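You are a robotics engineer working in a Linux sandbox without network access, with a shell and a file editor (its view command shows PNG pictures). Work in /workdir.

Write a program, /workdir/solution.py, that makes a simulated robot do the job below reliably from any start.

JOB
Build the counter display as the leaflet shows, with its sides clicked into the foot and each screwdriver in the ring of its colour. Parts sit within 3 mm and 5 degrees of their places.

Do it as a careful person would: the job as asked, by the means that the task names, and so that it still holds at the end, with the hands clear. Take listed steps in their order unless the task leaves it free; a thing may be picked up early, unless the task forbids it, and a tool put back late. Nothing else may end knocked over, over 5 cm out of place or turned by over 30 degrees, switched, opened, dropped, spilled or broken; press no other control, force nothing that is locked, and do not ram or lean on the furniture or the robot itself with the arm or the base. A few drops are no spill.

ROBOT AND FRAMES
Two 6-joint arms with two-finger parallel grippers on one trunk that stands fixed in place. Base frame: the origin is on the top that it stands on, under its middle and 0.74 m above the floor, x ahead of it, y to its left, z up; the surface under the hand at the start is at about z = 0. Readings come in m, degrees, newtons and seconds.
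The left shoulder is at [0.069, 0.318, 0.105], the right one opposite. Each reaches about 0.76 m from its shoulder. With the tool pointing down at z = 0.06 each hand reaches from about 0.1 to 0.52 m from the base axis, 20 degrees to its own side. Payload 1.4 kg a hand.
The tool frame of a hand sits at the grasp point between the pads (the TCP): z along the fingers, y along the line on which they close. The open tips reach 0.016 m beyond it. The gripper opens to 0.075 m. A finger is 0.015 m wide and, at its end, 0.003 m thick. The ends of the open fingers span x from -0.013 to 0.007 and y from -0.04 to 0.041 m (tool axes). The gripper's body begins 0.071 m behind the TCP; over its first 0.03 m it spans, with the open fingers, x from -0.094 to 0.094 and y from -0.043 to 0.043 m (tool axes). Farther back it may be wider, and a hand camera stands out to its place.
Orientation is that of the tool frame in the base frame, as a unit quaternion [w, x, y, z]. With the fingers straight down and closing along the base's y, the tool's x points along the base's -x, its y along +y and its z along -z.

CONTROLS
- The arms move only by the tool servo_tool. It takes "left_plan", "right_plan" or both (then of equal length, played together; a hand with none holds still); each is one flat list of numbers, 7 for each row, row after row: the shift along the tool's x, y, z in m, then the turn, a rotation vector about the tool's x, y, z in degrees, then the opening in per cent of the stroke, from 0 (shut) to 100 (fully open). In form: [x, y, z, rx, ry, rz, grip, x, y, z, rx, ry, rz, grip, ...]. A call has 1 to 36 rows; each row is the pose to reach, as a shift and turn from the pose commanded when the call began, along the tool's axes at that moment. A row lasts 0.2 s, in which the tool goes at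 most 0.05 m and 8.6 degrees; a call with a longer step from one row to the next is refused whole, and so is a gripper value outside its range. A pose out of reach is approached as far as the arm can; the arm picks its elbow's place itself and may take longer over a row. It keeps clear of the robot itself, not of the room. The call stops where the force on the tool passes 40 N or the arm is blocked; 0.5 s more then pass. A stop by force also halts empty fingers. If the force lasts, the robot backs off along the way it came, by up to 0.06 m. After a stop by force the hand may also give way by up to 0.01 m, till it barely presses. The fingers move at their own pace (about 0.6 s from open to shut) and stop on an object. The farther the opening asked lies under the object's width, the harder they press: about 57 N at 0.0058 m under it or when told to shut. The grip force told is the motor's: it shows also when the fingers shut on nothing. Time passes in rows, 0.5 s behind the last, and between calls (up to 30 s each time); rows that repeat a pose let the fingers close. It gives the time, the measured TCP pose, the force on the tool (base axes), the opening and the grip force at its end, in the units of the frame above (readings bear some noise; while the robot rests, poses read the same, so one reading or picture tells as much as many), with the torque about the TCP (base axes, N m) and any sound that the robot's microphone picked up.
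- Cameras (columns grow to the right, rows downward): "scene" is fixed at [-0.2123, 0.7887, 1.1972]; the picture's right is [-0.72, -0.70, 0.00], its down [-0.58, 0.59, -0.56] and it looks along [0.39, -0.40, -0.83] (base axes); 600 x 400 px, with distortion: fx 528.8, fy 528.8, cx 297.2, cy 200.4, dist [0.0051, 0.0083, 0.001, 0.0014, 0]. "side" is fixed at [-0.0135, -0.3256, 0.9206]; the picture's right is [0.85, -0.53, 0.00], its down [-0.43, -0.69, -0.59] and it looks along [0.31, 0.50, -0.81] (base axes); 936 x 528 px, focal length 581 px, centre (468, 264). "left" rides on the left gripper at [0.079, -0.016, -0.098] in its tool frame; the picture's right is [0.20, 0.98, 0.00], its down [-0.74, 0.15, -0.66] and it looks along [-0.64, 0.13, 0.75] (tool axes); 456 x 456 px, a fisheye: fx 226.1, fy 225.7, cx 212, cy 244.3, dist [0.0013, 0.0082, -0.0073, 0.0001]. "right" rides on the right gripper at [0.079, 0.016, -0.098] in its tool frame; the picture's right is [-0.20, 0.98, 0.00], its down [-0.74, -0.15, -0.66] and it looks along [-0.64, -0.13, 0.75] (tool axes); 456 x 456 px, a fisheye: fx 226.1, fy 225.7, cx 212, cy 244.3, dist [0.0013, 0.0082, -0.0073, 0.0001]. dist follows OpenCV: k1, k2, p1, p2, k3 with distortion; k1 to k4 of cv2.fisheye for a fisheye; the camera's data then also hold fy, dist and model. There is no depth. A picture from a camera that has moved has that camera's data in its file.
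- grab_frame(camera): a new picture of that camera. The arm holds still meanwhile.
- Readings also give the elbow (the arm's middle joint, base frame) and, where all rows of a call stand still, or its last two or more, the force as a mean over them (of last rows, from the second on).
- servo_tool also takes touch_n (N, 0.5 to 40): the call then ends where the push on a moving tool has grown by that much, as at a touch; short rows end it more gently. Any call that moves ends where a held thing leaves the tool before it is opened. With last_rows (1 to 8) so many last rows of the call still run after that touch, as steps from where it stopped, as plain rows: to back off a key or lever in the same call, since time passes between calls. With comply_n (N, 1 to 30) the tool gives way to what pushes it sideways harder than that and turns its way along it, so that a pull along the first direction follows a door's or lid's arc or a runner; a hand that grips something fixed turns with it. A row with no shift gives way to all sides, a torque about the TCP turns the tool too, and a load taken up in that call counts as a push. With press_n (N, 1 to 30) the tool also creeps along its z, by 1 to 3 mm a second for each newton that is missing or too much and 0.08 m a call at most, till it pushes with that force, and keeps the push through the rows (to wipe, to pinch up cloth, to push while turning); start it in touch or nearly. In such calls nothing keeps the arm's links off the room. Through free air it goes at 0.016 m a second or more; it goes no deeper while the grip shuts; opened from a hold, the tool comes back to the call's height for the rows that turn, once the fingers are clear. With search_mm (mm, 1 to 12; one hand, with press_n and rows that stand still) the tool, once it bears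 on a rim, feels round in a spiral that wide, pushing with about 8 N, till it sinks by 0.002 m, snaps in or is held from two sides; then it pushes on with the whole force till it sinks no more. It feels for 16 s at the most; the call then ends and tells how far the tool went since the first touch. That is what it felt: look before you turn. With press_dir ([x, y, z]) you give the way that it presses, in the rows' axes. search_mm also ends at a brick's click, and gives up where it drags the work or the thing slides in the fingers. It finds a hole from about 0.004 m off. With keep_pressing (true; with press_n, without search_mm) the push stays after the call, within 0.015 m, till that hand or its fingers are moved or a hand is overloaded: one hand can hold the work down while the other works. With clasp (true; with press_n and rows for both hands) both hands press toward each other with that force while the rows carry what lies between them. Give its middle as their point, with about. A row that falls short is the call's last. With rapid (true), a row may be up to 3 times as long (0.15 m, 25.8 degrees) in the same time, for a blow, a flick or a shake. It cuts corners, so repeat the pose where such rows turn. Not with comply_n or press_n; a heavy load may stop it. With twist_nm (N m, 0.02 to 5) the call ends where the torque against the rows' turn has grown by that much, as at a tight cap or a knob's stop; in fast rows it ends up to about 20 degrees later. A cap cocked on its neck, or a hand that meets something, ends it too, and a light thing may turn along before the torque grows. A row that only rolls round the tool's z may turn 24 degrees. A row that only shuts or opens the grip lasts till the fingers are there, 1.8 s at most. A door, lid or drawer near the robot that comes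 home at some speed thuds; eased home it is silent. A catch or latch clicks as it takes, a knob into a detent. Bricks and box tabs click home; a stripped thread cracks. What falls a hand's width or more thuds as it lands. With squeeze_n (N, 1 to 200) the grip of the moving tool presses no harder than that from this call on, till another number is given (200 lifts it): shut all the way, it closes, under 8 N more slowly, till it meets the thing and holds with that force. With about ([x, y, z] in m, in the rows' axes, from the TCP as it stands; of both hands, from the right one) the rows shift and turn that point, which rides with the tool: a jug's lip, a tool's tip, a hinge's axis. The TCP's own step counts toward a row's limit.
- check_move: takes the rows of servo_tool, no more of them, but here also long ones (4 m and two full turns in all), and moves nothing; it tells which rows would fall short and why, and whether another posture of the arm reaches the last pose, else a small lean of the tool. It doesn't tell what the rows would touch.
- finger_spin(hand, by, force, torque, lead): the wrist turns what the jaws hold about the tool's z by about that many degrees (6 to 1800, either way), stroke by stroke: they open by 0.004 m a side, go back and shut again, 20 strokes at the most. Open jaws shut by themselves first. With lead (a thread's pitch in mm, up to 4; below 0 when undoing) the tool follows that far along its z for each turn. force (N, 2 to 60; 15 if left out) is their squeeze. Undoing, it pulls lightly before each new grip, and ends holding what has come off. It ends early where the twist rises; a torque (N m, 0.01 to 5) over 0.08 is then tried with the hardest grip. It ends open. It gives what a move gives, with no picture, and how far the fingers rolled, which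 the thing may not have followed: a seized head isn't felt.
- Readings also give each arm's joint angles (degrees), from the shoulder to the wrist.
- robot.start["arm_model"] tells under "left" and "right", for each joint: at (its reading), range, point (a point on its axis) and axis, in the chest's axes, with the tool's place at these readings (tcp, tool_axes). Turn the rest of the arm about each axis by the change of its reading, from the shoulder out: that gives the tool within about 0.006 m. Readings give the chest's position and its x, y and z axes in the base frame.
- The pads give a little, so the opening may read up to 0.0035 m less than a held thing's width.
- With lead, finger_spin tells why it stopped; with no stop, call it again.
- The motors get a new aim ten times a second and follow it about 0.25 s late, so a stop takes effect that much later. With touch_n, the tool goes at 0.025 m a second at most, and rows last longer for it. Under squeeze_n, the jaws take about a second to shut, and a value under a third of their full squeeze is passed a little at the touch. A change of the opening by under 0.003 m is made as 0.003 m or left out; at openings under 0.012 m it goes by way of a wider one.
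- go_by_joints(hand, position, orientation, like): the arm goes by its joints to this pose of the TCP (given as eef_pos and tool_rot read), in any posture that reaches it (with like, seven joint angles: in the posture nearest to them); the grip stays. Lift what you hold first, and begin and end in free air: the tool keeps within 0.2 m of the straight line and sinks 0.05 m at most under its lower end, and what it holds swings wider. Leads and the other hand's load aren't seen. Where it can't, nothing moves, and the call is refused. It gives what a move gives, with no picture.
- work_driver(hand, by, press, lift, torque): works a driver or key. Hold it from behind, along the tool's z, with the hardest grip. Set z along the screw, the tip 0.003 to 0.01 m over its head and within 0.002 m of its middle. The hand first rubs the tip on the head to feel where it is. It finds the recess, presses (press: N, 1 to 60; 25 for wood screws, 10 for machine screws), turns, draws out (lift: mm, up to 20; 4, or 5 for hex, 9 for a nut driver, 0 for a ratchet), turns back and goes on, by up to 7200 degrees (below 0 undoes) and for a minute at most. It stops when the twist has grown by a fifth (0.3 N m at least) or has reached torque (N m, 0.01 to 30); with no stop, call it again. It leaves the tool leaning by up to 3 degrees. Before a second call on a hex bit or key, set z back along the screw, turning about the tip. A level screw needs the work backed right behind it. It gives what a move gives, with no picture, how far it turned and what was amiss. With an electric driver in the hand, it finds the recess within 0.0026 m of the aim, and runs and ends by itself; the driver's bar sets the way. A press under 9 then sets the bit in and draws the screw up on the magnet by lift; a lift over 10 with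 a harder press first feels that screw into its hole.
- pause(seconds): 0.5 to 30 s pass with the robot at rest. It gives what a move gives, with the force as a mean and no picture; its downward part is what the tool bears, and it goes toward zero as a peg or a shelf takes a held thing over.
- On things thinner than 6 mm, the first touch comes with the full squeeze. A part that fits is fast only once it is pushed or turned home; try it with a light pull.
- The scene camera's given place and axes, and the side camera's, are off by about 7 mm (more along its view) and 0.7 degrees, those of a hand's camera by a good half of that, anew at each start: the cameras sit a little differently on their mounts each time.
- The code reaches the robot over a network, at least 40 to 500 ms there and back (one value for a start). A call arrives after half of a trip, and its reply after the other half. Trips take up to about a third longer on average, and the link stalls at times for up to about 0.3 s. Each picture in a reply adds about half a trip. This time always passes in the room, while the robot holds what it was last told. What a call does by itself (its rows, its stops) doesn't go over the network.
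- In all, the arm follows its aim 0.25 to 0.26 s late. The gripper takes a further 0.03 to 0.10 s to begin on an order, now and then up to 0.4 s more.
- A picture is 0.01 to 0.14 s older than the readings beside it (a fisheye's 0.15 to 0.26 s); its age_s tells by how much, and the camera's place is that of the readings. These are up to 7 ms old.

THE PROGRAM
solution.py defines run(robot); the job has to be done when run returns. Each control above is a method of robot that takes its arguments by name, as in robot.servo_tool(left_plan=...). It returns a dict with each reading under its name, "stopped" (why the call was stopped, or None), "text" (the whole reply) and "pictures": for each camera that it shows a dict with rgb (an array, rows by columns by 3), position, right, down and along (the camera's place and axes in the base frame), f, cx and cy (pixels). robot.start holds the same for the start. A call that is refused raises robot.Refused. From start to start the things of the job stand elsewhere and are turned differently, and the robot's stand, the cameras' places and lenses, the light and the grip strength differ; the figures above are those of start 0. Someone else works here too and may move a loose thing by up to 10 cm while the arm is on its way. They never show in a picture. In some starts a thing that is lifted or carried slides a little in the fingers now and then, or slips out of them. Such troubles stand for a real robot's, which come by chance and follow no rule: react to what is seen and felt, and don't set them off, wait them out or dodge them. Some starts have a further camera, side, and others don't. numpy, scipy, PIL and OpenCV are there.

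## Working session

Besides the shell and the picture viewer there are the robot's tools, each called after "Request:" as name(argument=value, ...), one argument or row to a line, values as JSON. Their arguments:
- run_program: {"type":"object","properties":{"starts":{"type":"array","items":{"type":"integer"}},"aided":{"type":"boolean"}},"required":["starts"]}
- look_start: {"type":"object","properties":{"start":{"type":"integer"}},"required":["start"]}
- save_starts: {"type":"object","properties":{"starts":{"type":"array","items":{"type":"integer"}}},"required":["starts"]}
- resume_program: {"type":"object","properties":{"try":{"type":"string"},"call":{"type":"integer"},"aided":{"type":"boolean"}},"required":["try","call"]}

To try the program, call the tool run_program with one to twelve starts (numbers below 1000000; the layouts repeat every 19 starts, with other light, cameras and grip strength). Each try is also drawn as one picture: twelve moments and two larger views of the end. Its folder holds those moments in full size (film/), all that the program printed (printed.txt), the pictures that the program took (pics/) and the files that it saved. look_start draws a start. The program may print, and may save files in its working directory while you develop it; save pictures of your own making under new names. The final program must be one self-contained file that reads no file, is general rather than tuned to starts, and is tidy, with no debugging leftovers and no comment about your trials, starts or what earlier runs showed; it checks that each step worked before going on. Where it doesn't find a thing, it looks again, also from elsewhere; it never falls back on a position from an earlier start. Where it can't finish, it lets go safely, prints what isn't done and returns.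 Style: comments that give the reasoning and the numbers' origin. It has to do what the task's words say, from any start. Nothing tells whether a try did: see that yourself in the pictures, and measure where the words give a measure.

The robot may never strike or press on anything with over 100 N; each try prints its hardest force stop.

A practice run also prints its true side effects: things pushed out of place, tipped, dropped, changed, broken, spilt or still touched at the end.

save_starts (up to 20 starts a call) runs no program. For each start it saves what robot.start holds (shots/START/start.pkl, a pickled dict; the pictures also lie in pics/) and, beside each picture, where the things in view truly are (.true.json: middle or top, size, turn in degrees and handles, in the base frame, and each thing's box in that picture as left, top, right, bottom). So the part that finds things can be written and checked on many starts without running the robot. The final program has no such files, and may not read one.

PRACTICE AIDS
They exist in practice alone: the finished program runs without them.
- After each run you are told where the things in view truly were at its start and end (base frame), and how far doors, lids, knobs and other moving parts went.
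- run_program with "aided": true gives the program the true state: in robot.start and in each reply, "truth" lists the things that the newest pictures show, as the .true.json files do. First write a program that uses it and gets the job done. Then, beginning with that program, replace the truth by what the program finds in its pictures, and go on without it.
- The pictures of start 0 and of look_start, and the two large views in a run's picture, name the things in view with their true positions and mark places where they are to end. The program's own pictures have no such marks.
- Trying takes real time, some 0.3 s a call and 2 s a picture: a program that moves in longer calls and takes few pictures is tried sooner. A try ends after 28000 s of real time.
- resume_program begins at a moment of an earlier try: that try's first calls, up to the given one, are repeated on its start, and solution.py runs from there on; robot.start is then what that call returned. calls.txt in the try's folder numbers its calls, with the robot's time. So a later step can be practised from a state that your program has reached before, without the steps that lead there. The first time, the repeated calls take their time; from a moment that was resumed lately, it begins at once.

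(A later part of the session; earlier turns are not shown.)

```bash
cd /workdir; cat src/c_vision.py | head -330
```

```text
# ---------------------------------------------------------------------------------------------
# Pictures
# ---------------------------------------------------------------------------------------------

# ln(red / green) and ln(blue / green) of each material once the table is made grey, the share of
# that which is left where the surface shines, and the scatter.
COLOURS = {PURPLE: (0.95, 0.62, 0.4, 0.16), WOOD: (0.27, -0.45, 0.65, 0.1), RED: (1.4, -0.3, 0.55, 0.2),
           BLUE: (-0.55, 0.72, 0.5, 0.17), YELLOW: (0.22, -1.8, 0.55, 0.17), GREEN: (-0.9, -0.68, 0.55, 0.18),
           ORANGE: (0.75, -0.85, 0.7, 0.13), PAPER: (0.05, -0.08, 0.0, 0.1)}


def chroma(rgb):
    logs = np.log(rgb + 3)   # the 3 counts keep the grain of dark pixels from looking like colour
    return logs[..., ::2] - logs[..., 1:2]


def sample(image, pixels):
    """Interpolated values at pixels (rows x columns x 2)."""
    return cv2.remap(image, pixels.astype(np.float32), None, cv2.INTER_LINEAR, borderMode=cv2.BORDER_REPLICATE)


def hidden(eye, points, boxes):
    """Which points lie behind one of the boxes (a stack of poses, and half sizes)."""
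    poses, half = boxes
    local = inverse(poses)
    start = carry(local, eye)[:, None].astype(np.float32)
    way = carry(local, points).astype(np.float32) - start
    way[way == 0] = 1e-9
    middle, reach = -start / way, np.abs(half[:, None].astype(np.float32) / way)
    enter, leave = (middle - reach).max(-1), (middle + reach).min(-1)
    return ((enter < leave) & (enter < 1) & (enter > 0)).any(0)


class Picture:
    def __init__(self, camera, data):
        self.camera, self.data = camera, data
        self.fisheye = data.get("model") == "fisheye"
        self.rgb = data["rgb"].astype(np.float32)
        self.tones = np.sqrt(self.rgb)   # evens out the grain between light and dark
        self.maps = {}

    def pixels(self, local):
        """Where points in the camera's axes are drawn."""
        data, k = self.data, self.data.get("dist", np.zeros(5))
        x, y, z = np.moveaxis(local, -1, 0)
        if self.fisheye:
            radius = np.hypot(x, y) + 1e-12
            angle = np.minimum(np.arctan2(radius, z), 1.4)
            scale = angle * np.polyval([*k[3::-1], 1], angle * angle) / radius
            x, y = x * scale, y * scale
        else:
            x, y = np.clip([x, y] / np.maximum(z, 1e-3), -2, 2)
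            square = x * x + y * y
            scale = np.polyval([k[4], k[1], k[0], 1], square)
            x, y = (x * scale + 2 * k[2] * x * y + k[3] * (square + 2 * x * x),
                    y * scale + 2 * k[3] * x * y + k[2] * (square + 2 * y * y))
        return np.stack([data["f"] * x + data["cx"], data.get("fy", data["f"]) * y + data["cy"]], -1)

    def within(self, pixels, margin=3):
        size = np.array(self.rgb.shape[1::-1])
        inside = ((pixels > margin) & (pixels < size - 1 - margin)).all(-1)
        if self.fisheye:   # the corners beyond the lens's circle are black
            inside &= np.linalg.norm(pixels - size / 2, axis=-1) < 0.52 * size[0] - margin
        return inside

    def balance(self, eye):
        """Takes the colour cast off: the table, gathered over this camera's pictures, is grey."""
        table = np.stack(grid(np.arange(0.05, 0.5, 0.02), np.arange(-0.4, 0.5, 0.02), 0.0), -1)
        pixels = self.pixels(carry(inverse(eye), table))
        smooth = cv2.GaussianBlur(self.rgb, (0, 0), 0.6)
        seen = sample(smooth, pixels[None])[0][self.within(pixels)]
        greys = chroma(seen)[(np.abs(chroma(seen)).max(-1) < 0.25) & (seen.min(-1) > 55)]
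        self.camera.greys = np.vstack([self.camera.greys, greys])[:3000]
        self.chroma = chroma(smooth) - np.median(self.camera.greys, 0).astype(np.float32)
        self.light = smooth.max(-1)

    def likeness(self, colour):
        """How well each pixel fits the material: 0 to 1."""
        if colour not in self.maps:
            grey = ramp(np.abs(self.chroma).max(-1), 0.45, 0.25)
            if colour == BLACK:
                value = grey * ramp(self.light, 90, 60)
            elif colour == STEEL:
                value = grey
            else:
                a, b, faded, scatter = COLOURS[colour]
                share = np.clip(self.chroma @ np.float32([a, b]) / (a * a + b * b), faded, 1.3)
                miss = np.hypot(self.chroma[..., 0] - share * a, self.chroma[..., 1] - share * b)
                value = ramp(miss, 1.6 * scatter, 0.7 * scatter)
                if colour == PAPER:
                    value = value * ramp(self.light / np.median(self.light[self.light > 55]), 1.05, 1.3)
            self.maps[colour] = value.astype(np.float32)
        return self.maps[colour]

    def probe(self, shape, poses, eye, boxes):
        """For each pose of a stack: how much of the shape's colours the picture shows (-1 to 1),
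        and the share of its probes that are in view."""
        pixels = self.pixels(carry(inverse(eye) @ poses, shape.probes[:, :3]))
        seen = self.within(pixels) & (sample(self.blocked(eye, boxes), pixels) < 0.5)
        total, share = np.zeros((2, len(poses)))
        colours, signs = shape.probes[:, 3:].T
        wanted = np.unique(colours[signs > 0])
        for colour in wanted:
            values = sample(self.likeness(int(colour)), pixels)
            inner, outer = (colours == colour) & (signs > 0), (colours == colour) & (signs < 0)
            total += ((2 * values - 1) * seen)[:, inner].mean(1)
            share += seen[:, inner].mean(1)
            if outer.any():
                total -= (values * seen)[:, outer].mean(1)
        return total / len(wanted), share / len(wanted)

    def blocked(self, eye, boxes):
        """A mask of what the arms cover."""
        if "arms" not in self.maps:
            mask = np.zeros(self.rgb.shape[:2], np.float32)
            spread = np.stack(grid(*[np.linspace(-1, 1, 4)] * 3), -1)
            for pose, half in zip(*boxes):
                local = carry(inverse(eye) @ pose, spread * half)
                if (local[:, 2] > 0.02).sum() > 8:
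                    cv2.fillConvexPoly(mask, cv2.convexHull(self.pixels(local[local[:, 2] > 0.02]).astype(np.int32)), 1)
            self.maps["arms"] = mask
        return self.maps["arms"]

    def trace(self, pixels, normals, reach, colours, kinds):
        """Looks along each normal, `reach` pixels either way, for the edge that is expected there.
        Gives how far out it lies and how clear it is (0 to 1)."""
        steps = np.arange(-np.ceil(reach.max()) - 3, np.ceil(reach.max()) + 3.1, 0.5)
        lines = pixels[:, None] + steps[:, None] * normals[:, None]
        along = (normals[:, ::-1] * [1, -1])[:, None]
        tones = sum(sample(self.tones, lines + k * along) for k in (-0.8, 0, 0.8)) / 3
        change = cv2.GaussianBlur(tones[:, 2:] - tones[:, :-2], (5, 1), 1.0)[:, 4:-4]
        contrast = np.linalg.norm(change, axis=-1)
        like = np.zeros(lines.shape[:2], np.float32)
        for colour in np.unique(colours):
            like[colours == colour] = sample(self.likeness(int(colour)), lines[colours == colour])
        inner = np.maximum(like[:, 2:-8], like[:, :-10] * 0.8)
        outer = np.minimum(like[:, 8:-2], like[:, 10:])
        kind, darker = kinds[:, None], change.sum(-1) < 0
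        fits = np.select([kind == RIM, kind == OPENING, colours[:, None] == STEEL],
                         [0.7 * np.maximum(inner, outer) * (0.4 + 0.6 * np.minimum(inner, outer)), inner * darker, 0.7],
                         inner * (1 - 0.55 * outer))
        peak = np.zeros_like(fits, bool)
        peak[:, 1:-1] = (contrast[:, 1:-1] >= contrast[:, :-2]) & (contrast[:, 1:-1] > contrast[:, 2:])
        steps = steps[5:-5]
        clear = peak * fits * ramp(contrast, 0.12, 0.4) * (0.6 + 0.4 * ramp(contrast, 0.4, 2.0))
        clear = clear * (np.abs(steps) <= reach[:, None])
        best = np.clip((clear * np.exp(-0.7 * (steps / reach[:, None]) ** 2)).argmax(1), 1, len(steps) - 2)
        rows = np.arange(len(best))
        before, at, after = (contrast[rows, best + k] for k in (-1, 0, 1))
        fine = np.clip(0.5 * (before - after) / np.minimum(before - 2 * at + after, -1e-6), -0.5, 0.5)
        return steps[best] + 0.5 * fine, clear[rows, best]


# ---------------------------------------------------------------------------------------------
# What is known of the room. One Kalman filter holds the things, the cameras and the arms' own
# errors, so that each picture of any thing also tells where the hand truly is.
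# ---------------------------------------------------------------------------------------------

SLOP = spread(1.2, 0.3)   # how far a hand lies from where the model of its arm's errors puts it


class Node:
    """A camera or a thing: its pose in its parent's axes (or the base's), known only roughly."""

    def __init__(self, world, name, parent=None, pose=None, shape=None, sigma=np.zeros(6)):
        self.world, self.name, self.parent, self.pose, self.shape = world, name, parent, pose, shape
        self.span = world.allot(self, sigma)
        self.greys = np.zeros((1, 2))
        self.lost = None   # where it last was, while it is missing

    def place(self):
        own = self.pose @ from_step(self.world.trial[self.span][:6])
        return self.parent.place() @ own if self.parent else own

    def slope(self):
        """The node's step in base axes for each of the filter's unknowns."""
        out = self.parent.slope() if self.parent else np.zeros((6, len(self.world.trial)))
        out[:, self.span] += adjoint(self.place())
        return out

    def commit(self):
        if self.pose is not None:
            self.pose = self.pose @ from_step(self.world.trial[self.span][:6])

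    def loosen(self, sigma, about=np.eye(4)):
        """Allows for an unseen move about a frame given in the node's axes."""
        span, root = slice(self.span.start, self.span.start + 6), adjoint(about) * sigma
        self.world.cover[span, span] += root @ root.T

    def reset(self, parent, pose, sigma):
        self.parent, self.pose, self.lost = parent, pose, None
        self.world.cover[self.span] = self.world.cover[:, self.span] = 0
        self.loosen(sigma)

    def attach(self, parent):
        """Gives the node another parent; its place and what is known of it stay."""
        place, change = self.place(), np.eye(len(self.world.trial))
        change[self.span] = adjoint(inverse(place)) @ (self.slope() - (parent.slope() if parent else 0))
        self.world.cover = change @ self.world.cover @ change.T
        self.parent, self.pose = parent, inverse(parent.place()) @ place if parent else place

    def turn_over(self, symmetry):
        """Swaps the pose for one that looks the same."""
        change = np.eye(len(self.world.trial))
        change[self.span, self.span] = adjoint(inverse(symmetry))
        self.pose, self.world.cover = self.pose @ symmetry, change @ self.world.cover @ change.T

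    def settle(self, stance, sigma):
        """Takes it as measured that the thing rests in this stance: at that height and level."""
        self.attach(None)
        world, frame = self.world, self.place() @ inverse(stance)
        level = shift(*frame[:2, 3]) @ turn(2, heading(frame[:3, 0]))
        rows = (adjoint(inverse(level)) @ self.slope())[2:5] / sigma[2:5, None]
        gain = np.linalg.solve(rows @ world.cover @ rows.T + np.eye(3), rows @ world.cover).T
        world.trial = -gain @ (to_step(inverse(level) @ frame)[2:5] / sigma[2:5])
        world.commit(world.cover - gain @ rows @ world.cover)

    def lose(self, fallen=False):
        """Marks the thing as missing. Unless it has fallen, its old place stays out of bounds."""
        self.lost = self.place()
        if fallen:
            self.parent = self.pose = None

    def pose_in(self, ancestor):
        return np.eye(4) if self is ancestor else self.parent.pose_in(ancestor) @ self.pose

    def root(self):
        return self.parent.root() if self.parent else self

    def rides(self, other):
        return self is other or (self.parent is not None and self.parent.rides(other))


class Arm(Node):
    """The tool's true pose. Behind a small leftover step (the node's own pose), the unknowns are
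    each joint's zero error, each joint's sag per N m, and a step of the whole arm."""

    def __init__(self, world, hand, start):
        sigma = np.r_[SLOP, np.radians([1, 1, 1, 3, 3, 3]), np.radians([0, 0.1, 0.2, 0.6, 0.6, 0.6]), spread(5, 0.5)]
        super().__init__(world, hand, None, np.eye(4), None, sigma)
        self.errors = np.r_[np.zeros(6), np.radians([0, 0.05, 0.15, 0.4, 0.6, 0.6]), np.zeros(6)]
        self.base = shift(0.06, 0.3 if hand == "left" else -0.3, 0.1051)
        # Pointing down, the tips are off by millimetres though the angles are off by degrees: the
        # arm's step largely undoes the zero errors there.
        usual = self.base @ shift(0.3, 0, -0.05) @ DOWN
        axes, tie = joint_axes(self.base, solve_joints(self.base, usual)[0]), np.eye(len(sigma))
        tie[18:21, 6:12] = -(axes[:3] + np.cross(axes[3:].T, usual[:3, 3]).T)
        world.cover[self.span, self.span] = (tie * sigma) @ (tie * sigma).T
        self.read_joints = None
        self.note(start)
        self.aim = self.read
        self.told_mount = inverse(self.read) @ camera_pose(start["pictures"][hand])
        self.camera = Node(world, hand, self, self.told_mount, sigma=spread(3, 0.3))

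    def note(self, reply):
        w, x, y, z = reply[self.name + "_tool_rot"]
        read = shift(*reply[self.name + "_eef_pos"])
        read[:3, :3] = Rotation.from_quat([x, y, z, w]).as_matrix()
        self.width = reply[self.name + "_width"]
        self.follow(read)

    def follow(self, read):
        """Takes a new reading. The farther the joints went, the less of the leftover step stays."""
        joints = solve_joints(self.base, read)[0]
        if self.read_joints is not None:
            self.slacken(np.exp(-np.linalg.norm(joints - self.read_joints) / 40))
        self.read, self.read_joints = read, joints

    def slacken(self, keep):
        own = slice(self.span.start, self.span.start + 6)
        self.pose = from_step(keep * to_step(self.pose))
        self.world.cover[own] *= keep
        self.world.cover[:, own] *= keep
        self.loosen(SLOP * np.sqrt(1 - keep ** 2))

    def truth(self, read_joints):
        """The arm's true base and joint angles for read ones."""
        zero, sag, step = (self.errors + self.world.trial[self.span][6:]).reshape(3, 6)
        return self.base @ from_step(step), read_joints + np.degrees(zero + sag * weight_torques(read_joints))

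    def links(self, read_joints):
        *links, tool = link_poses(*self.truth(read_joints))
        return [*links, tool @ super().place()]

    def place(self):
        return self.links(self.read_joints)[-1]

    def solve(self, tool):
        """The joint readings at which the tool truly has this pose, and their room to the limits."""
        true, room = solve_joints(self.truth(self.read_joints)[0], tool @ inverse(self.pose))
        read = true
        for _ in range(2):
            read = read + true - self.truth(read)[1]
        return read, np.minimum(room, joint_room(read))

    def slope(self):
        base, joints = self.truth(self.read_joints)
        axes, out = joint_axes(base, joints), np.zeros((6, len(self.world.trial)))
        out[:, self.span] = np.c_[adjoint(self.place()), axes, axes * weight_torques(self.read_joints), adjoint(base)]
        return out

    def commit(self):
        super().commit()
        self.errors = self.errors + self.world.trial[self.span][6:]

    def boxes(self, joints=None):
        links = self.links(self.read_joints if joints is None else joints)
        return gather([(pose, boxes, 0) for pose, boxes in zip(links, arm_boxes(self.width))])


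def camera_pose(data):
    out = shift(*data["position"])
    out[:3, :3] = Rotation.from_matrix(np.c_[data["right"], data["down"], data["along"]]).as_matrix()
    return out


def gather(items):
    """Poses and half sizes of all boxes, from (pose, boxes, shrink) triples."""
    return (np.concatenate([pose @ shift(*boxes[:, 0].T) for pose, boxes, _ in items]),
            np.concatenate([np.maximum(boxes[:, 1] - shrink, 1e-5) for _, boxes, shrink in items]))


def join(*boxes):
    return tuple(np.concatenate(part) for part in zip(*boxes))


class Sight:
    """The edges of one thing that a picture should show, and how the picture bears them out."""

    def __init__(self, picture, thing, shape, eye, boxes):
```

```bash
cd /workdir; cat src/c_vision.py | tail -n +331
```

```text
        self.picture, self.thing = picture, thing
        relative = inverse(eye) @ thing.place()
        edges = shape.edges
        toward = unit(inverse(relative)[:3, 3] - edges[:, :3])
        first, second = (edges[:, 6:9] * toward).sum(1), (edges[:, 9:12] * toward).sum(1)
        kinds, rim = edges[:, 13].copy(), edges[:, 13] == RIM
        outline = rim & (first * second < 0)
        crease = rim & (np.minimum(first, second) > 0.15) & ((edges[:, 6:9] * edges[:, 9:12]).sum(1) < 0.3)
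        kinds[outline] = OUTLINE
        keep = (kinds == OUTLINE) | crease | (~rim & (first > 0.2))
        # Round a hole the colour lies outside, so `away` always leads off the colour.
        away = edges[:, 9:12] + edges[:, 6:9] * rim[:, None] * np.where(outline, 1, -1)[:, None]
        local = carry(relative, edges[:, :3])
        pixels = picture.pixels(local)
        tangent = (picture.pixels(local + 1e-4 * edges[:, 3:6] @ relative[:3, :3].T) - pixels) / 1e-4
        length = np.linalg.norm(tangent, axis=1)
        facing = keep.sum()
        keep &= picture.within(pixels, 5) & (local[:, 2] > 0.01) & (length > 1e-3)
        if boxes is not None and keep.any():
            keep[keep] = ~hidden(eye[:3, 3], carry(eye, local[keep]), boxes)
        normals = unit(tangent[:, ::-1] * [1, -1])
        side = picture.pixels(local + 1e-4 * away @ relative[:3, :3].T) - pixels
        self.normals = (normals * np.sign((normals * side).sum(1))[:, None])[keep]
        self.points, self.colours, self.kinds = edges[keep, :3], edges[keep, 12], kinds[keep]
        # Samples closer than about 4 pixels share their grain, so together they count as one.
        self.worth = np.minimum(length[keep] * 3.5 * MM / 4, 1)
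        self.share, self.support = keep.sum() / max(facing, 1), 0.0

    def project(self, eye):
        """Pixels, and their shift along the normals for a step of the thing in base axes."""
        points = carry(self.thing.place(), self.points)
        local = carry(inverse(eye), points)
        pixels = self.picture.pixels(local)
        moved = self.picture.pixels(local + 1e-5 * eye[:3, None, :3])
        gradient = ((moved - pixels) * self.normals).sum(-1).T / 1e-5
        return pixels, np.c_[gradient, np.cross(points, gradient)]

    def measure(self, eye, cover, limit):
        pixels, rows = self.project(eye)
        self.reach = np.clip(2.5 * np.sqrt(((rows @ cover) * rows).sum(1) + 0.6), 2, limit)
        offsets, self.clear = self.picture.trace(pixels, self.normals, self.reach, self.colours, self.kinds)
        self.found = pixels + offsets[:, None] * self.normals
        self.support = (self.worth * (np.abs(offsets) < 1.2) * (self.clear > 0.2)).sum() / self.worth.sum()

    def equations(self, eye):
        """Six equations of unit noise for the thing's step against the camera."""
        pixels, rows = self.project(eye)
        miss = ((self.found - pixels) * self.normals).sum(1)
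        noise = self.reach / 4
        weights = self.worth * self.clear / (noise ** 2 + miss ** 2)
        weights = weights / (1 + (weights * noise ** 2).sum() / 150)   # errors of the shape don't average out
        reduced = np.linalg.qr(np.vstack([np.c_[rows, miss] * np.sqrt(weights)[:, None], np.zeros((7, 7))]), "r")
        return reduced[:6, :6], reduced[:6, 6]


def borne_out(sights, thing):
    """The support (see Sight) for a thing together with all that stands on it."""
    own = [sight for sight in sights if sight.thing.rides(thing)]
    return sum(sight.support * sight.worth.sum() for sight in own) / (sum(sight.worth.sum() for sight in own) + 1e-9)


class World:
    def __init__(self, start):
        self.nodes, self.trial, self.cover = [], np.zeros(0), np.zeros((0, 0))
        self.rng = np.random.default_rng(0)
        self.breadth = (0.0, 0.0)   # the y of the job's outermost things
        self.arms = {hand: Arm(self, hand, start) for hand in HANDS}
        # The fixed cameras are off by about 7 mm, more along their view, and 0.7 degrees.
        self.cameras = {name: self.arms[name].camera if name in HANDS else
                        Node(self, name, None, camera_pose(data), sigma=spread((6, 6, 10), 0.6))
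                        for name, data in start["pictures"].items()}
        shapes = {"foot": foot_shape(), "rest": rest_shape(), "leaflet": leaflet_shape(), "sign": sign_shape()}
        shapes.update(dict.fromkeys(("first side", "second side"), side_shape()))
        shapes.update({name: rail_shape(rings) for name, rings in RINGS.items()})
        shapes.update({name: driver_shape(colour, colour in RINGS["two-hole rail"]) for name, colour in DRIVERS.items()})
        self.things = {name: Node(self, name, shape=shape) for name, shape in shapes.items()}

    def allot(self, node, sigma):
        span = slice(len(self.trial), len(self.trial) + len(sigma))
        self.nodes.append(node)
        self.trial = np.zeros(span.stop)
        self.cover = np.pad(self.cover, (0, len(sigma)))
        self.cover[span, span] = np.diag(sigma ** 2)
        return span

    def known(self):
        return [thing for thing in self.things.values() if thing.root().pose is not None]

    def boxes(self):
        return gather([(thing.place(), thing.shape.boxes, thing.shape.shrink) for thing in self.known()])

    def arm_boxes(self):
        return join(*(arm.boxes() for arm in self.arms.values()))

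    def picture(self, name, data):
        if name in self.arms:
            self.arms[name].follow(camera_pose(data) @ inverse(self.arms[name].told_mount))
        picture = Picture(self.cameras[name], data)
        picture.balance(picture.camera.place())
        return picture

    def commit(self, cover):
        for node in self.nodes:
            node.commit()
        self.trial, self.cover = np.zeros(len(self.trial)), (cover + cover.T) / 2

    def save(self):
        return [dict(vars(node)) for node in self.nodes], self.cover.copy()

    def restore(self, saved):
        for node, fields in zip(self.nodes, saved[0]):
            vars(node).update(fields)
        self.trial, self.cover = np.zeros(len(self.trial)), saved[1].copy()

    def sights(self, picture, things):
        eye = picture.camera.place()
        boxes = join(self.arm_boxes(), self.boxes()) if things else None
        sights = [Sight(picture, thing, thing.shape, eye, boxes) for thing in things]
        return [sight for sight in sights if sight.worth.sum() > 6]

    def fit(self, picture, choose, limits):
        """Moves the trial state till the edges agree, with ever shorter searches. `choose` gives the
        sights for the present state. Gives them and the new covariance; commit makes both last."""
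        camera, cover, sights = picture.camera, self.cover, []
        for k, limit in enumerate(limits):
            sights = choose() if k % 2 == 0 else sights
            if not sights:
                break
            slopes = [sight.thing.slope() - camera.slope() for sight in sights]
            eye = camera.place()
            for sight, slope in zip(sights, slopes):
                sight.measure(eye, slope @ (0.5 ** (2 * k) * self.cover + cover) @ slope.T / (1 + (k == 0)), limit)
            for _ in range(2):
                eye = camera.place()
                rows, misses = zip(*(sight.equations(eye) for sight in sights))
                rows = np.vstack([row @ slope for row, slope in zip(rows, slopes)])
                gain = np.linalg.solve(rows @ self.cover @ rows.T + np.eye(len(rows)), rows @ self.cover).T
                self.trial = gain @ (np.concatenate(misses) + rows @ self.trial)
            cover = self.cover - gain @ rows @ self.cover
        return sights, cover

    def fit_fingers(self, picture):
        """The open fingers show how the camera sits on the hand."""
        arm = picture.camera.parent
        shape = finger_shape(arm.width)
        _, cover = self.fit(picture, lambda: [Sight(picture, arm, shape, picture.camera.place(), None)],
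                            (14, 9, 6, 4, 3, 2, 2))
        self.commit(cover)

    def blur(self, picture, things):
        """By about how many pixels the things as a whole may be off in the picture."""
        eye = picture.camera.place()
        middle = np.mean([thing.place()[:3, 3] for thing in things], 0)
        slope = adjoint(shift(*-middle)) @ (np.mean([thing.slope() for thing in things], 0) - picture.camera.slope())
        off = np.sqrt(np.trace(slope[:3] @ self.cover @ slope[:3].T))
        return picture.data["f"] * off / max(np.linalg.norm(middle - eye[:3, 3]), 0.2)

    def aim(self, picture, things):
        """Where edges could be mixed up, first tries many poses of the camera against the things' colours."""
        camera, boxes = picture.camera, self.arm_boxes()
        places = [thing.place() for thing in things]
        slope = adjoint(inverse(camera.place())) @ (camera.slope() - np.mean([t.slope() for t in things], 0))
        prior = slope @ self.cover @ slope.T + np.diag(spread(0.1, 0.01) ** 2)
        eye, mean, cover = camera.place(), np.zeros(6), 2 * prior
        for count in (1500, 500, 300, 300):
            steps = self.rng.multivariate_normal(mean, cover, count, method="cholesky")
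            change = eye @ inverse(eye @ from_step(steps))
            score = -0.01 * (steps @ np.linalg.inv(prior) * steps).sum(1)
            for thing, place in zip(things, places):
                value, seen = picture.probe(thing.shape, change @ place, eye, boxes)
                score += value + seen
            best = steps[np.argsort(-score)[:15]]
            mean, cover = best.mean(0), np.cov(best.T) + 0.1 * cover
        self.trial = self.cover @ slope.T @ np.linalg.solve(prior, mean)

    def guess(self, picture, shape, stance, low, high):
        """Where on the table, between two corners, the picture's colours fit a shape that rests in
        this stance. Gives the best few poses with their scores."""
        eye, boxes, rng = picture.camera.place(), self.arm_boxes(), self.rng
        inner = shape.probes[shape.probes[:, 4] > 0]
        places = []
        for probe in rng.choice(inner, 12):
            point = carry(stance, probe[:3])
            spots = np.c_[rng.uniform(np.subtract(low, 0.1), np.add(high, 0.1), (30000, 2)), np.full(30000, point[2])]
            pixels = picture.pixels(carry(inverse(eye), spots))
            spots = spots[picture.within(pixels) & (sample(picture.likeness(int(probe[3])), pixels[None])[0] > 0.5)]
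            if len(spots):
                yaws = rng.uniform(-180, 180, 900)
                places.append(np.c_[(rng.choice(spots, 900) - carry(turn(2, yaws), point))[:, :2], yaws])
        if not places:
            return []

        def poses(rows):
            return shift(rows[:, 0], rows[:, 1]) @ turn(2, rows[:, 2]) @ stance

        def score(rows):
            value, seen = picture.probe(shape, poses(rows), eye, boxes)
            return np.where(((rows[:, :2] > low) & (rows[:, :2] < high)).all(1), value / (seen + 0.25), -1)

        places = np.vstack(places)
        scores, starts = score(places), []
        for _ in range(12):
            starts.append(places[scores.argmax()])
            apart = places - starts[-1]
            scores[(np.hypot(*apart[:, :2].T) < 0.025) & (np.abs(wrap(apart[:, 2])) < 20)] = -2
        best = np.array(starts)
        for scale in (1, 0.6, 0.35, 0.2):
            tries = best[:, None] + rng.normal(size=(len(best), 100, 3)) * np.multiply([0.009, 0.009, 6], scale)
            order = np.argsort(-score(tries.reshape(-1, 3)).reshape(len(best), -1), 1)[:, :5, None]
            best = np.take_along_axis(tries, order, 1).mean(1)
        scores, found = score(best), []
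        for k in np.argsort(-scores):
            if scores[k] > max(0.25, 0.75 * scores.max()) and all(
                    np.hypot(*(best[k] - best[j])[:2]) > 0.008 or abs(wrap(best[k, 2] - best[j, 2])) > 8 for j in found):
                found.append(k)
        return [(poses(best[[k]])[0], scores[k]) for k in found[:4]]

    def members(self, thing):
        return [other for other in self.things.values() if other.rides(thing)]

    def colours(self, picture, thing, place):
        """A shape with the probes of a thing and of all that stands on it, less those that they
        would hide from each other at about this place."""
        members, shape = self.members(thing), Shape()
        if len(members) == 1:
            return thing.shape
        eye = carry(inverse(place), picture.camera.place()[:3, 3])
        for member in members:
            probes = member.shape.probes
            points = carry(member.pose_in(thing), probes[:, :3])
            others = gather([(other.pose_in(thing), other.shape.boxes, 0) for other in members if other is not member])
            # Where a colour must not be, what stands behind counts as well.
            clear = ~hidden(eye, points + (points - eye) * (probes[:, 4:] < 0), others)
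            shape.probes = np.vstack([shape.probes, np.c_[points, probes[:, 3:]][clear]])
        return shape

    def find(self, picture, thing, low, high, mark=0):
        """Looks for a thing that rests on the table or in the rest. It counts as found where its
        colours fit and most of its edges are there. Gives the new mark, if that beats the old one."""
        camera, before, members = picture.camera, self.save(), self.members(thing)
        best, last = before, thing.lost if thing.pose is None else thing.place()
        for stance, sigma in thing.shape.stances:
            for pose, score in self.guess(picture, self.colours(picture, thing, last), stance, low, high):
                if self.taken(thing, pose):
                    continue
                if thing.name in ("foot", "rest") and last is not None and pose[:3, 0] @ last[:3, 0] < 0:
                    pose = pose @ turn(2, 180)   # they look alike from both ends
                # The guess shares the camera's error, which may be far more than its own.
                thing.reset(camera, inverse(camera.place()) @ pose, np.zeros(6))
                thing.loosen(spread((5, 5, 10), (3, 3, 4)), inverse(stance))
                thing.settle(stance, sigma)
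                sights, cover = self.fit(picture, lambda: self.sights(picture, members), (8, 6, 4, 3, 2, 2))
                self.commit(cover)
                support = borne_out(sights, thing)
                if support > thing.shape.proof - 0.1 * (len(members) > 1):
                    new = score + support * (0.5 + 0.5 * max(sight.share for sight in sights))
                    best, mark = (self.save(), new) if new > mark else (best, mark)
                self.restore(before)
        self.restore(best)
        return mark

    def find_near(self, picture, thing, sights):
        """Checks whether a thing on the table fits better somewhere near by, where someone may have put it."""
        place = thing.place()
        value, seen = picture.probe(self.colours(picture, thing, place), place[None], picture.camera.place(), self.arm_boxes())
        share = max((sight.share for sight in sights if sight.thing.rides(thing)), default=0)
        mark = max(value[0] / (seen[0] + 0.25) + borne_out(sights, thing) * (0.5 + 0.5 * share) + 0.2, 0.9)
        return self.find(picture, thing, place[:2, 3] - 0.14, place[:2, 3] + 0.14, mark) > mark

    def refit(self, picture, thing, sigma, about=np.eye(4)):
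        """For a thing that may have moved farther than its edges are searched for: starts from many
        poses and keeps the one that the picture bears out best. Gives its support."""
        before = self.save()
        best, mark, support = before, 0, 0
        for k in range(14):
            thing.pose = thing.pose @ about @ from_step(self.rng.normal(size=6) * sigma * min(k / 5, 1.3)) @ inverse(about)
            thing.loosen(sigma / 2, about)
            sights, cover = self.fit(picture, lambda: self.sights(picture, [thing]), (10, 7, 5, 3, 2, 2))
            self.commit(cover)
            if sights and sights[0].support ** 3 * sights[0].worth.sum() > 1.1 * mark:
                best, mark, support = self.save(), sights[0].support ** 3 * sights[0].worth.sum(), sights[0].support
            self.restore(before)
        self.restore(best if support > 0.55 else before)
        return support

    def taken(self, thing, pose):
        """Whether the thing would lie inside another one there."""
        middle = carry(pose, thing.shape.boxes[:, 0].mean(0))
        return any((box_distance(carry(inverse(other.place()), middle) - other.shape.boxes[:, 0], other.shape.boxes[:, 1])
                    < 0.003).any() for other in self.known() if not other.rides(thing))

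    def find_in_rest(self, picture):
        """The rest looks alike from both ends; what stands in it tells which is which."""
        rest, before = self.things["rest"], self.save()
        parts, best, mark = [self.things[name] for name in IN_REST], before, 0.7
        for flip in (0, 180):
            rest.turn_over(turn(2, flip))
            for part in parts:
                part.reset(rest, IN_REST[part.name], np.maximum(part.shape.stances[0][1], spread(0.7, 0.4)))
            sights, cover = self.fit(picture, lambda: self.sights(picture, [rest, *parts]), (6, 4, 3, 3, 2, 2))
            self.commit(cover)
            supports = [sight.support for sight in sights if sight.thing in parts and sight.worth.sum() > 20]
            if len(supports) == len(parts) and np.mean(supports) > mark:
                best, mark = self.save(), np.mean(supports)
            self.restore(before)
        self.restore(best)
```

Request:
run_program(
  starts=[0,1,9],
)

```text
start 0: the program ran to its end; ended at 1538 s after 732 calls; force stops 0; side effects: none; picture: runs/020_start0/film.png
truly, at the start (base frame, m): display foot middle [0.331, 0.159, 0.013], turned -79.0 degrees; display sign middle [0.37, -0.194, 0.06], turned 11.0 degrees; green stubby screwdriver middle [0.22, 0.363, 0.013], turned -1.0 degrees; orange stubby screwdriver middle [0.157, 0.452, 0.013], turned 7.0 degrees; two-hole rail middle [0.151, 0.21, 0.007], turned 96.0 degrees; red screwdriver middle [0.366, 0.425, 0.013], turned 92.0 degrees; blue screwdriver middle [0.466, 0.491, 0.013], turned 89.0 degrees; yellow screwdriver middle [0.4, 0.356, 0.013], turned 95.0 degrees; three-hole rail middle [0.489, 0.133, 0.007], turned -88.0 degrees; stepped display side middle [0.304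, -0.064, 0.101], turned -79.0 degrees; stepped display side middle [0.318, -0.133, 0.101], turned -79.0 degrees; yellow bit holder carton middle [0.245, 0.71, 0.008], turned 5.0 degrees; clear model cover middle [0.425, -0.37, 0.012], turned -90.0 degrees; yellow selector cam middle [0.265, -0.273, 0.029], turned -20.0 degrees; toothed ratchet wheel middle [0.275, -0.36, 0.025], turned -90.0 degrees; slotted panel rest middle [0.357, -0.125, 0.013], turned -79.0 degrees
truly, at the end (base frame, m): display foot middle [0.267, 0.158, 0.013], turned -84.0 degrees; display sign middle [0.318, 0.161, 0.216], turned 96.0 degrees; green stubby screwdriver middle [0.224, 0.192, 0.098], turned -87.0 degrees; orange stubby screwdriver middle [0.233, 0.117, 0.098], turned -110.0 degrees; two-hole rail middle [0.229, 0.155, 0.081], turned -84.0 degrees; red screwdriver middle [0.273, 0.232, 0.136], turned -75.0 degrees; blue screwdriver middle [0.28, 0.16, 0.136], turned -93.0 degrees; yellow screwdriver middle [0.286, 0.087, 0.136], turned -154.0 degrees; three-hole rail middle [0.279, 0.16, 0.129], turned -84.0 degrees; stepped display side middle [0.256, 0.268, 0.102], turned -84.0 degrees; stepped display side middle [0.279, 0.049, 0.102], turned -84.0 degrees; wide bronze bush middle [0.27, -0.45, 0.005], turned -90.0 degrees; toothed ratchet wheel middle [0.275, -0.36, 0.025], turned -90.0 degrees; ratchet model base middle [0.325, -0.62, 0.037], turned -90.0 degrees; yellow selector cam middle [0.265, -0.273, 0.029], turned -20.0 degrees; yellow bit holder carton middle [0.245, 0.71, 0.008], turned 5.0 degrees
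truly, parts that move: brown mailer right inner wall turns from 90 (shut) to 0 (open) degrees: -0 at the start, -0 to -0 on the way, -0 at the end
[12] FOOT MOVED
[99] Trying again, as the two-hole rail does not go in.
[127] Trying again, as the sign sits 2.7 mm off its place.
[141] Trying again, as the sign sits 2.9 mm off its place.

start 1: the program ran to its end; ended at 857 s after 420 calls; force stops 0; side effects: none; picture: runs/020_start1/film.png
truly, at the start (base frame, m): display foot middle [0.326, 0.371, 0.013], turned -96.0 degrees; display sign middle [0.284, 0.012, 0.06], turned -7.0 degrees; green stubby screwdriver middle [0.209, 0.505, 0.013], turned 6.0 degrees; orange stubby screwdriver middle [0.229, 0.685, 0.013], turned 0.0 degrees; two-hole rail middle [0.132, 0.547, 0.007], turned 87.0 degrees; red screwdriver middle [0.369, 0.609, 0.013], turned 92.0 degrees; blue screwdriver middle [0.395, 0.694, 0.013], turned 90.0 degrees; yellow screwdriver middle [0.378, 0.544, 0.013], turned 91.0 degrees; three-hole rail middle [0.458, 0.354, 0.007], turned 91.0 degrees; stepped display side middle [0.261, 0.156, 0.101], turned -97.0 degrees; stepped display side middle [0.253, 0.086, 0.101], turned -97.0 degrees; clear model cover middle [0.425, -0.17, 0.012], turned -90.0 degrees; wide bronze bush middle [0.27, -0.25, 0.005], turned -90.0 degrees; ratchet model base middle [0.325, -0.42, 0.037], turned -90.0 degrees; toothed ratchet wheel middle [0.275, -0.16, 0.025], turned -90.0 degrees; display leaflet middle [0.612, 0.378, 0.133], turned -90.0 degrees
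truly, at the end (base frame, m): display foot middle [0.326, 0.371, 0.013], turned -96.0 degrees; display sign middle [0.376, 0.364, 0.216], turned -96.0 degrees; green stubby screwdriver middle [0.209, 0.505, 0.013], turned 6.0 degrees; orange stubby screwdriver middle [0.229, 0.685, 0.013], turned 0.0 degrees; two-hole rail middle [0.288, 0.375, 0.081], turned -96.0 degrees; red screwdriver middle [0.369, 0.609, 0.013], turned 92.0 degrees; blue screwdriver middle [0.395, 0.694, 0.013], turned 90.0 degrees; yellow screwdriver middle [0.378, 0.544, 0.013], turned 91.0 degrees; three-hole rail middle [0.338, 0.37, 0.129], turned -96.0 degrees; stepped display side middle [0.338, 0.48, 0.102], turned -96.0 degrees; stepped display side middle [0.314, 0.261, 0.102], turned -96.0 degrees; slotted panel rest middle [0.293, 0.081, 0.013], turned -97.0 degrees; display leaflet middle [0.612, 0.378, 0.133], turned -90.0 degrees; yellow selector cam middle [0.265, -0.073, 0.029], turned -20.0 degrees; toothed ratchet wheel middle [0.275, -0.16, 0.025], turned -90.0 degrees
[12] FOOT MOVED
[79] Trying again, as the right arm was held up.
[101] Trying again, as the sign sits 10.0 mm off its place.
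[104] Trying again, as the right arm was held up.
[129] Trying again, as the sign sits 7.2 mm off its place.
[132] Trying again, as the right arm was held up.
[147] Stopped, as the sign sits 6.5 mm off its place.

start 9: the program ran to its end; ended at 1349 s after 609 calls; force stops 0; side effects: none; picture: runs/020_start9/film.png
truly, at the start (base frame, m): display foot middle [0.309, -0.05, 0.013], turned -82.0 degrees; display sign middle [0.335, -0.399, 0.06], turned 3.0 degrees; green stubby screwdriver middle [0.236, 0.167, 0.013], turned -5.0 degrees; orange stubby screwdriver middle [0.157, 0.2, 0.013], turned 30.0 degrees; two-hole rail middle [0.131, -0.006, 0.007], turned -73.0 degrees; red screwdriver middle [0.396, 0.214, 0.013], turned 85.0 degrees; blue screwdriver middle [0.391, 0.29, 0.013], turned 98.0 degrees; yellow screwdriver middle [0.401, 0.143, 0.013], turned 90.0 degrees; three-hole rail middle [0.452, -0.04, 0.007], turned -89.0 degrees; stepped display side middle [0.288, -0.261, 0.101], turned -87.0 degrees; stepped display side middle [0.292, -0.331, 0.101], turned -87.0 degrees; slotted panel rest middle [0.332, -0.329, 0.013], turned -87.0 degrees; yellow selector cam middle [0.265, -0.473, 0.029], turned -20.0 degrees; green grease tin middle [0.395, 0.52, 0.008], turned -90.0 degrees; yellow bit holder carton middle [0.245, 0.51, 0.008], turned 5.0 degrees; clear model cover middle [0.425, -0.57, 0.012], turned -90.0 degrees
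truly, at the end (base frame, m): display foot middle [0.309, -0.05, 0.013], turned -82.0 degrees; display sign middle [0.359, -0.041, 0.216], turned 98.0 degrees; green stubby screwdriver middle [0.266, -0.016, 0.098], turned -115.0 degrees; orange stubby screwdriver middle [0.277, -0.091, 0.098], turned -82.0 degrees; two-hole rail middle [0.272, -0.054, 0.081], turned -82.0 degrees; red screwdriver middle [0.312, 0.024, 0.136], turned -145.0 degrees; blue screwdriver middle [0.32, -0.047, 0.136], turned -141.0 degrees; yellow screwdriver middle [0.331, -0.12, 0.136], turned -109.0 degrees; three-hole rail middle [0.321, -0.048, 0.129], turned -82.0 degrees; stepped display side middle [0.295, 0.059, 0.102], turned -83.0 degrees; stepped display side middle [0.324, -0.159, 0.102], turned -82.0 degrees; yellow selector cam middle [0.265, -0.473, 0.029], turned -20.0 degrees; toothed ratchet wheel middle [0.275, -0.56, 0.025], turned -90.0 degrees; yellow bit holder carton middle [0.245, 0.51, 0.008], turned 5.0 degrees; brown mailer right inner wall middle [0.25, 0.629, 0.002], turned to -0.0 degrees (shut 90.0, open 0.0); brown mailer right wall top middle [0.25, 0.66, 0.002], turned to -0.0 degrees (shut 90.0, open 0.0)
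truly, parts that move: brown mailer right inner wall turns from 90 (shut) to 0 (open) degrees: -0 at the start, -0 to -0 on the way, -0 at the end; brown mailer right wall top turns from 90 (shut) to 0 (open) degrees: -0 at the start, -0 to -0 on the way, -0 at the end; brown mailer right front ear turns from 90 (shut) to 0 (open) degrees: -0 at the start, -0 to -0 on the way, -0 at the end; brown mailer right outer wall turns from 90 (shut) to 0 (open) degrees: -0 at the start, -0 to -0 on the way, -0 at the end
[12] FOOT MOVED
```

```bash
cd /workdir; ls runs | tail -4; grep -n -v "^  look\|bear\|     in hand" runs/020_start1/log.txt | cut -c1-200 | sed -n 1,200p
```

```text
019_start9
020_start0
020_start1
020_start9
2:     found foot 1.55 [332. 374.   0.]
3:     found rest 1.12 [301.  83.   0.]
4:     found leaflet 1.41 [523. 385.  -0.]
5:     found three 1.37 [463. 361.  -0.]
6:     found two 1.44 [137. 558.   0.]
8:     found rest 1.49 [293.  94.   0.]
10:     found yellow 1.69 [382. 552.  12.]
11:     found blue 1.5 [400. 704.  12.]
12:     found red 1.7 [374. 617.  12.]
13:     found orange 1.54 [232. 685.  12.]
14:     found green 1.68 [213. 503.  13.]
24:     found foot 1.16 [326. 376.  -0.]
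25:FOOT MOVED
27:   foot [325. 376.  -0.] -6 [3.1 3.  0.1 0.  0.  0.3]
28:   rest [290.  86.  -0.] -7 [3.4 3.  0.1 0.  0.  0.2]
29:   leaflet [516. 380.   1.] 0 [2.7 3.2 1.5 0.1 0.1 0.2]
30:   sign [281.  17.   4.] 83 [3.  3.6 0.3 0.1 0.3 0.2]
31:   first [260. 160.  25.] -7 [3.3 3.  0.3 0.2 0.2 0.3]
32:   second [251.  91.  25.] -7 [3.4 3.  0.3 0.2 0.2 0.3]
33:   three [459. 358.   0.] -180 [3.1 3.1 0.1 0.  0.  0.2]
34:   two [132. 553.  -0.] 177 [3.  2.9 0.1 0.  0.  0.2]
35:   yellow [381. 550.  13.] 0 [0.3 3.  3.1 0.3 0.2 1.2]
36:   blue [398. 701.  13.] 1 [0.2 3.1 3.2 0.4 0.2 1.4]
37:   red [372. 615.  12.] 2 [0.2 3.  3.1 0.3 0.2 1.3]
38:   orange [231. 683.  12.] -89 [0.3 3.1 3.1 0.6 0.4 1.5]
39:   green [211. 502.  13.] -83 [0.2 3.  2.9 0.4 0.3 1.2]
40:   left [-0.32 -0.19 -0.48  1.    0.26  0.16  0.    0.08  0.09  0.26  0.67  0.6 ] [ 2.2   6.16 -1.26  0.01 -0.49  0.12] [-3.7   3.22 -5.64 -0.05  0.05  0.2 ]
41:   right [-0.03 -0.07 -0.33  0.91  1.07  0.65  0.    0.07  0.1   0.43  0.77  0.61] [ 0.75  2.65  0.52 -0.18 -0.45 -0.01] [-0.37  0.29 -1.2  -0.27  0.25  0.09]
42:checkpoint front call 31 time 87.4
43:INSTALL first side t 87.4 call 31
44: PICK first side left at [ 3.  0. 88.] z [ 0.5   0.   -0.87] x [-0.87  0.   -0.5 ]
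48:   clamp w 0.0083 [-0.8  0.  -0.8  0.  -0.1  0. ]
50:     found red 1.1 [373. 618.  13.]
53:checkpoint first_above call 48 time 132.2
57:     seen [-0.9 -3.1 39. ] rot [-0.5  1.1  0.4]
61:     seen [ 0.1 -0.9 23.1] rot [-0.6  0.4 -0.1]
66:     seen [ 0.   0.6 16.8] rot [ 0.3 -0.3  0. ]
71:     seen [ 1.1  0.6 25.3] rot [ 0.2 -0.4 -0.3]
76:     seen [-0.2  0.3 14.6] rot [-0.1  0.1 -0.1]
80:   call 74 None snap F [0.4, -0.2, 16.2] w 0.0083
85:     confirm [-0.3  0.5  0.8] rot [ 0.2 -0.1 -0.1]
86: DONE first side [-0.3  0.5  0.8] rot [ 0.2 -0.1 -0.1]
87:checkpoint first call 79 time 180.1
88:INSTALL second side t 180.1 call 79
89: PICK second side left at [ 3.  0. 88.] z [ 0.5   0.   -0.87] x [-0.87  0.   -0.5 ]
93:   clamp w 0.0083 [-0.5  0.  -0.3  0.  -0.1  0. ]
96:checkpoint second_above call 97 time 232.9
100:     seen [-0.8 -1.8 38.7] rot [-0.3  0.9 -0.2]
104:     seen [-1.7 -1.6 23.8] rot [-0.6  0.3 -0.2]
109:     seen [-0.4 -0.1 13.6] rot [-0.2  0.   0.1]
113:   call 111 None snap F [-0.2, 0.5, 14.5] w 0.0083
118:     confirm [-0.  -0.2  0.8] rot [ 0.1 -0.1 -0.1]
119: DONE second side [-0.  -0.2  0.8] rot [ 0.1 -0.1 -0.1]
120:checkpoint second call 116 time 263.1
121:INSTALL three-hole rail t 263.1 call 116
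122: PICK three-hole rail left at [ 0. 45. 20.] z [-0.    0.5  -0.87] x [-0.    0.87  0.5 ]
126:   clamp w 0.0394 [ 0.7  0.  -2.1 -0.  -0.2 -0. ]
129:checkpoint three_above call 139 time 334.0
133:     seen [-2.1 -0.2 39.2 -1.7 -0.2 39.2] rot [ 0.   0.4 -0.1]
137:     seen [-1.  -0.2 20.9 -0.8 -0.2 21.2] rot [ 0.1  0.5 -0.1]
142:     seen [-0.7 -0.  11.8 -0.3 -0.  11.5] rot [-0.1 -0.4 -0.1]
146:     refit three-hole rail 0.7
148:     confirm [ 0.4 -0.3  0.6 -1.  -0.3  1. ] rot [0.1 1.7 0.4]
149: DONE three-hole rail [ 0.4 -0.3  0.6 -1.  -0.3  1. ] rot [0.1 1.7 0.4]
150:checkpoint three call 156 time 353.9
151:INSTALL two-hole rail t 353.9 call 156
152: PICK two-hole rail left at [ 0. 15. 23.] z [-0.    0.09 -1.  ] x [-0.    1.    0.09]
156:   clamp w 0.0394 [-0.4  0.  -1.1  0.  -0.3 -0. ]
159:checkpoint two_above call 178 time 433.6
163:     seen [-1.9  0.3 35.2 -4.5  0.3 38. ] rot [ 0.8 -5.   0.7]
167:     seen [-0.9 -0.7 21.2 -0.2 -0.7 20.5] rot [-0.2 -7.2 -0.2]
172:     seen [ 0.9  1.  11.   0.5  1.  11.2] rot [ 0.1 -7.8  0.1]
176:     refit two-hole rail 0.77
178:     confirm [ 1.4  0.6 -0.6 -0.3  0.6  0. ] rot [ 0.2 -1.4  0.4]
179: DONE two-hole rail [ 1.4  0.6 -0.6 -0.3  0.6  0. ] rot [ 0.2 -1.4  0.4]
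180:checkpoint two call 193 time 450.7
181:INSTALL sign t 450.7 call 193
182: PICK sign left at [  0. -10.  78.] z [ 0.   -0.34 -0.94] x [-0.    0.94 -0.34]
186:   clamp w 0.0045 [ 0.6  0.  -0.7  0.  -0.1  0. ]
189: MEET [-30.   5.  92.  49.  51.  72.] at [  0. -90.  58.] z [ 0.    0.98 -0.17] x [-0.   -0.17 -0.98]
195:   clamp w 0.0045 [-0.4  0.  -0.   0.  -0.  -0. ]
198:checkpoint sign_above call 230 time 555.7
202:     seen [ 6.6 -2.6 39.2 14.8 -3.  29.2] rot [-2.6  0.2 -2.1]
203:Trying again, as the right arm was held up.
204:INSTALL sign t 563.0 call 235
205:checkpoint sign_above call 239 time 577.8
209:     seen [-1.8  1.1 45.8 -2.1  1.1 41.4] rot [-1.1  0.6  0.1]
213:     seen [-1.6  1.4 37.6 -1.9  1.4 37. ] rot [-0.1  0.   0.1]
218:     seen [-1.3  1.8 32.  -1.   1.8 34.2] rot [ 0.6 -0.3 -0.1]
222:     refit sign 1.0
225:     seen [-1.9 -0.3 42.6 -3.4 -0.3 43.4] rot [ 0.2 -0.1  0.4]
230:     seen [-0.1  0.3 20.3  1.4  0.2 17.8] rot [-0.6  0.  -0.4]
234:     seen [-0.3 -1.1  2.9  0.5 -1.1  1.6] rot [-0.3  0.4 -0.2]
238:     seen [ 0.3 -1.6  5.5  0.6 -1.6  4.2] rot [-0.3  0.  -0.1]
242:     seen [ 0.1 -1.7  6.   0.6 -1.7  4.7] rot [-0.3  0.1 -0.1]
246:     seen [ 0.2 -1.1  6.   0.7 -1.1  5.4] rot [-0.2  0.1 -0.1]
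251:     refit sign 0.8
253:     confirm [-0.7 -8.   0.9 10.  -8.2 -0.1] rot [-0.3 -0.3 -2.8]
254:Trying again, as the sign sits 10.0 mm off its place.
255:INSTALL sign t 649.8 call 289
256: PICK sign right at [  0. -90.  58.] z [ 0.    0.98 -0.17] x [-0.   -0.17 -0.98]
260:   clamp w 0.0048 [ 0.8 -0.   0.2 -0.  -0.1 -0. ]
261:Trying again, as the right arm was held up.
262:INSTALL sign t 677.2 call 303
263:checkpoint sign_above call 305 time 686.7
267:     seen [-1.7  7.4 41.8  0.7  7.4 43.1] rot [ 0.3  1.  -0.6]
271:     seen [-0.7 -0.4 39.5  0.7 -0.4 40.1] rot [ 0.2  0.2 -0.4]
276:     seen [-0.3  1.  30.5  0.1  1.  31.6] rot [ 0.3 -0.1 -0.1]
281:     seen [-1.1 -1.4 39.8 -0.1 -1.4 39.8] rot [-0.  -0.1 -0.3]
286:     seen [-0.3  2.6 30.4 -0.1  2.6 32.2] rot [ 0.5 -0.3 -0.1]
291:     seen [-1.4  0.2 41.1 -1.7  0.2 41.4] rot [ 0.1 -0.1  0.1]
296:     seen [-0.8 -0.2 22.1  0.3 -0.2 18.6] rot [-0.9  0.3 -0.3]
300:     seen [-0.5 -0.9  4.9  0.9 -0.9  4.1] rot [-0.2 -0.3 -0.4]
304:     seen [-0.2 -1.9  5.8  0.8 -1.9  5.3] rot [-0.1 -0.  -0.3]
308:     seen [-0.4 -1.8  6.   0.7 -1.8  5.6] rot [-0.1  0.2 -0.3]
312:     seen [-0.6 -1.4  7.5  0.5 -1.4  7.6] rot [ 0.   0.2 -0.3]
317:     refit sign 0.68
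319:     confirm [ 0.3 -7.2  0.2  5.6 -7.2  1.8] rot [ 0.4 -1.2 -1.4]
320:Trying again, as the sign sits 7.2 mm off its place.
321:INSTALL sign t 769.1 call 366
322: PICK sign right at [  0. -90.  58.] z [ 0.    0.98 -0.17] x [-0.   -0.17 -0.98]
326:   clamp w 0.0045 [ 0.5  0.  -0.2 -0.   0.   0. ]
327:Trying again, as the right arm was held up.
328:INSTALL sign t 801.0 call 382
329:checkpoint sign_above call 384 time 809.7
333:     seen [-0.5 -0.8 48.7  0.6 -0.8 44.6] rot [-1.1  0.6 -0.3]
337:     seen [-0.7 -0.  38.9  0.3 -0.  39. ] rot [ 0.  -0.  -0.3]
342:     seen [-0.6  1.7 29.9 -0.4  1.7 31.7] rot [ 0.5 -0.1 -0.1]
347:     seen [-2.3 -0.4 42.2 -2.8 -0.4 43.2] rot [ 0.3 -0.1  0.1]
352:     seen [-0.5  1.9 29.7 -0.1  1.9 31.2] rot [ 0.4 -0.5 -0.1]
356:     seen [-0.5  0.3  0.8  0.2  0.3  0.8] rot [ 0.  -0.  -0.2]
361:     refit sign 0.73
363:     confirm [-0.4 -1.7  0.2  6.5 -1.8 -1.6] rot [-0.5 -0.3 -1.8]
364:Stopped, as the sign sits 6.5 mm off its place.
```

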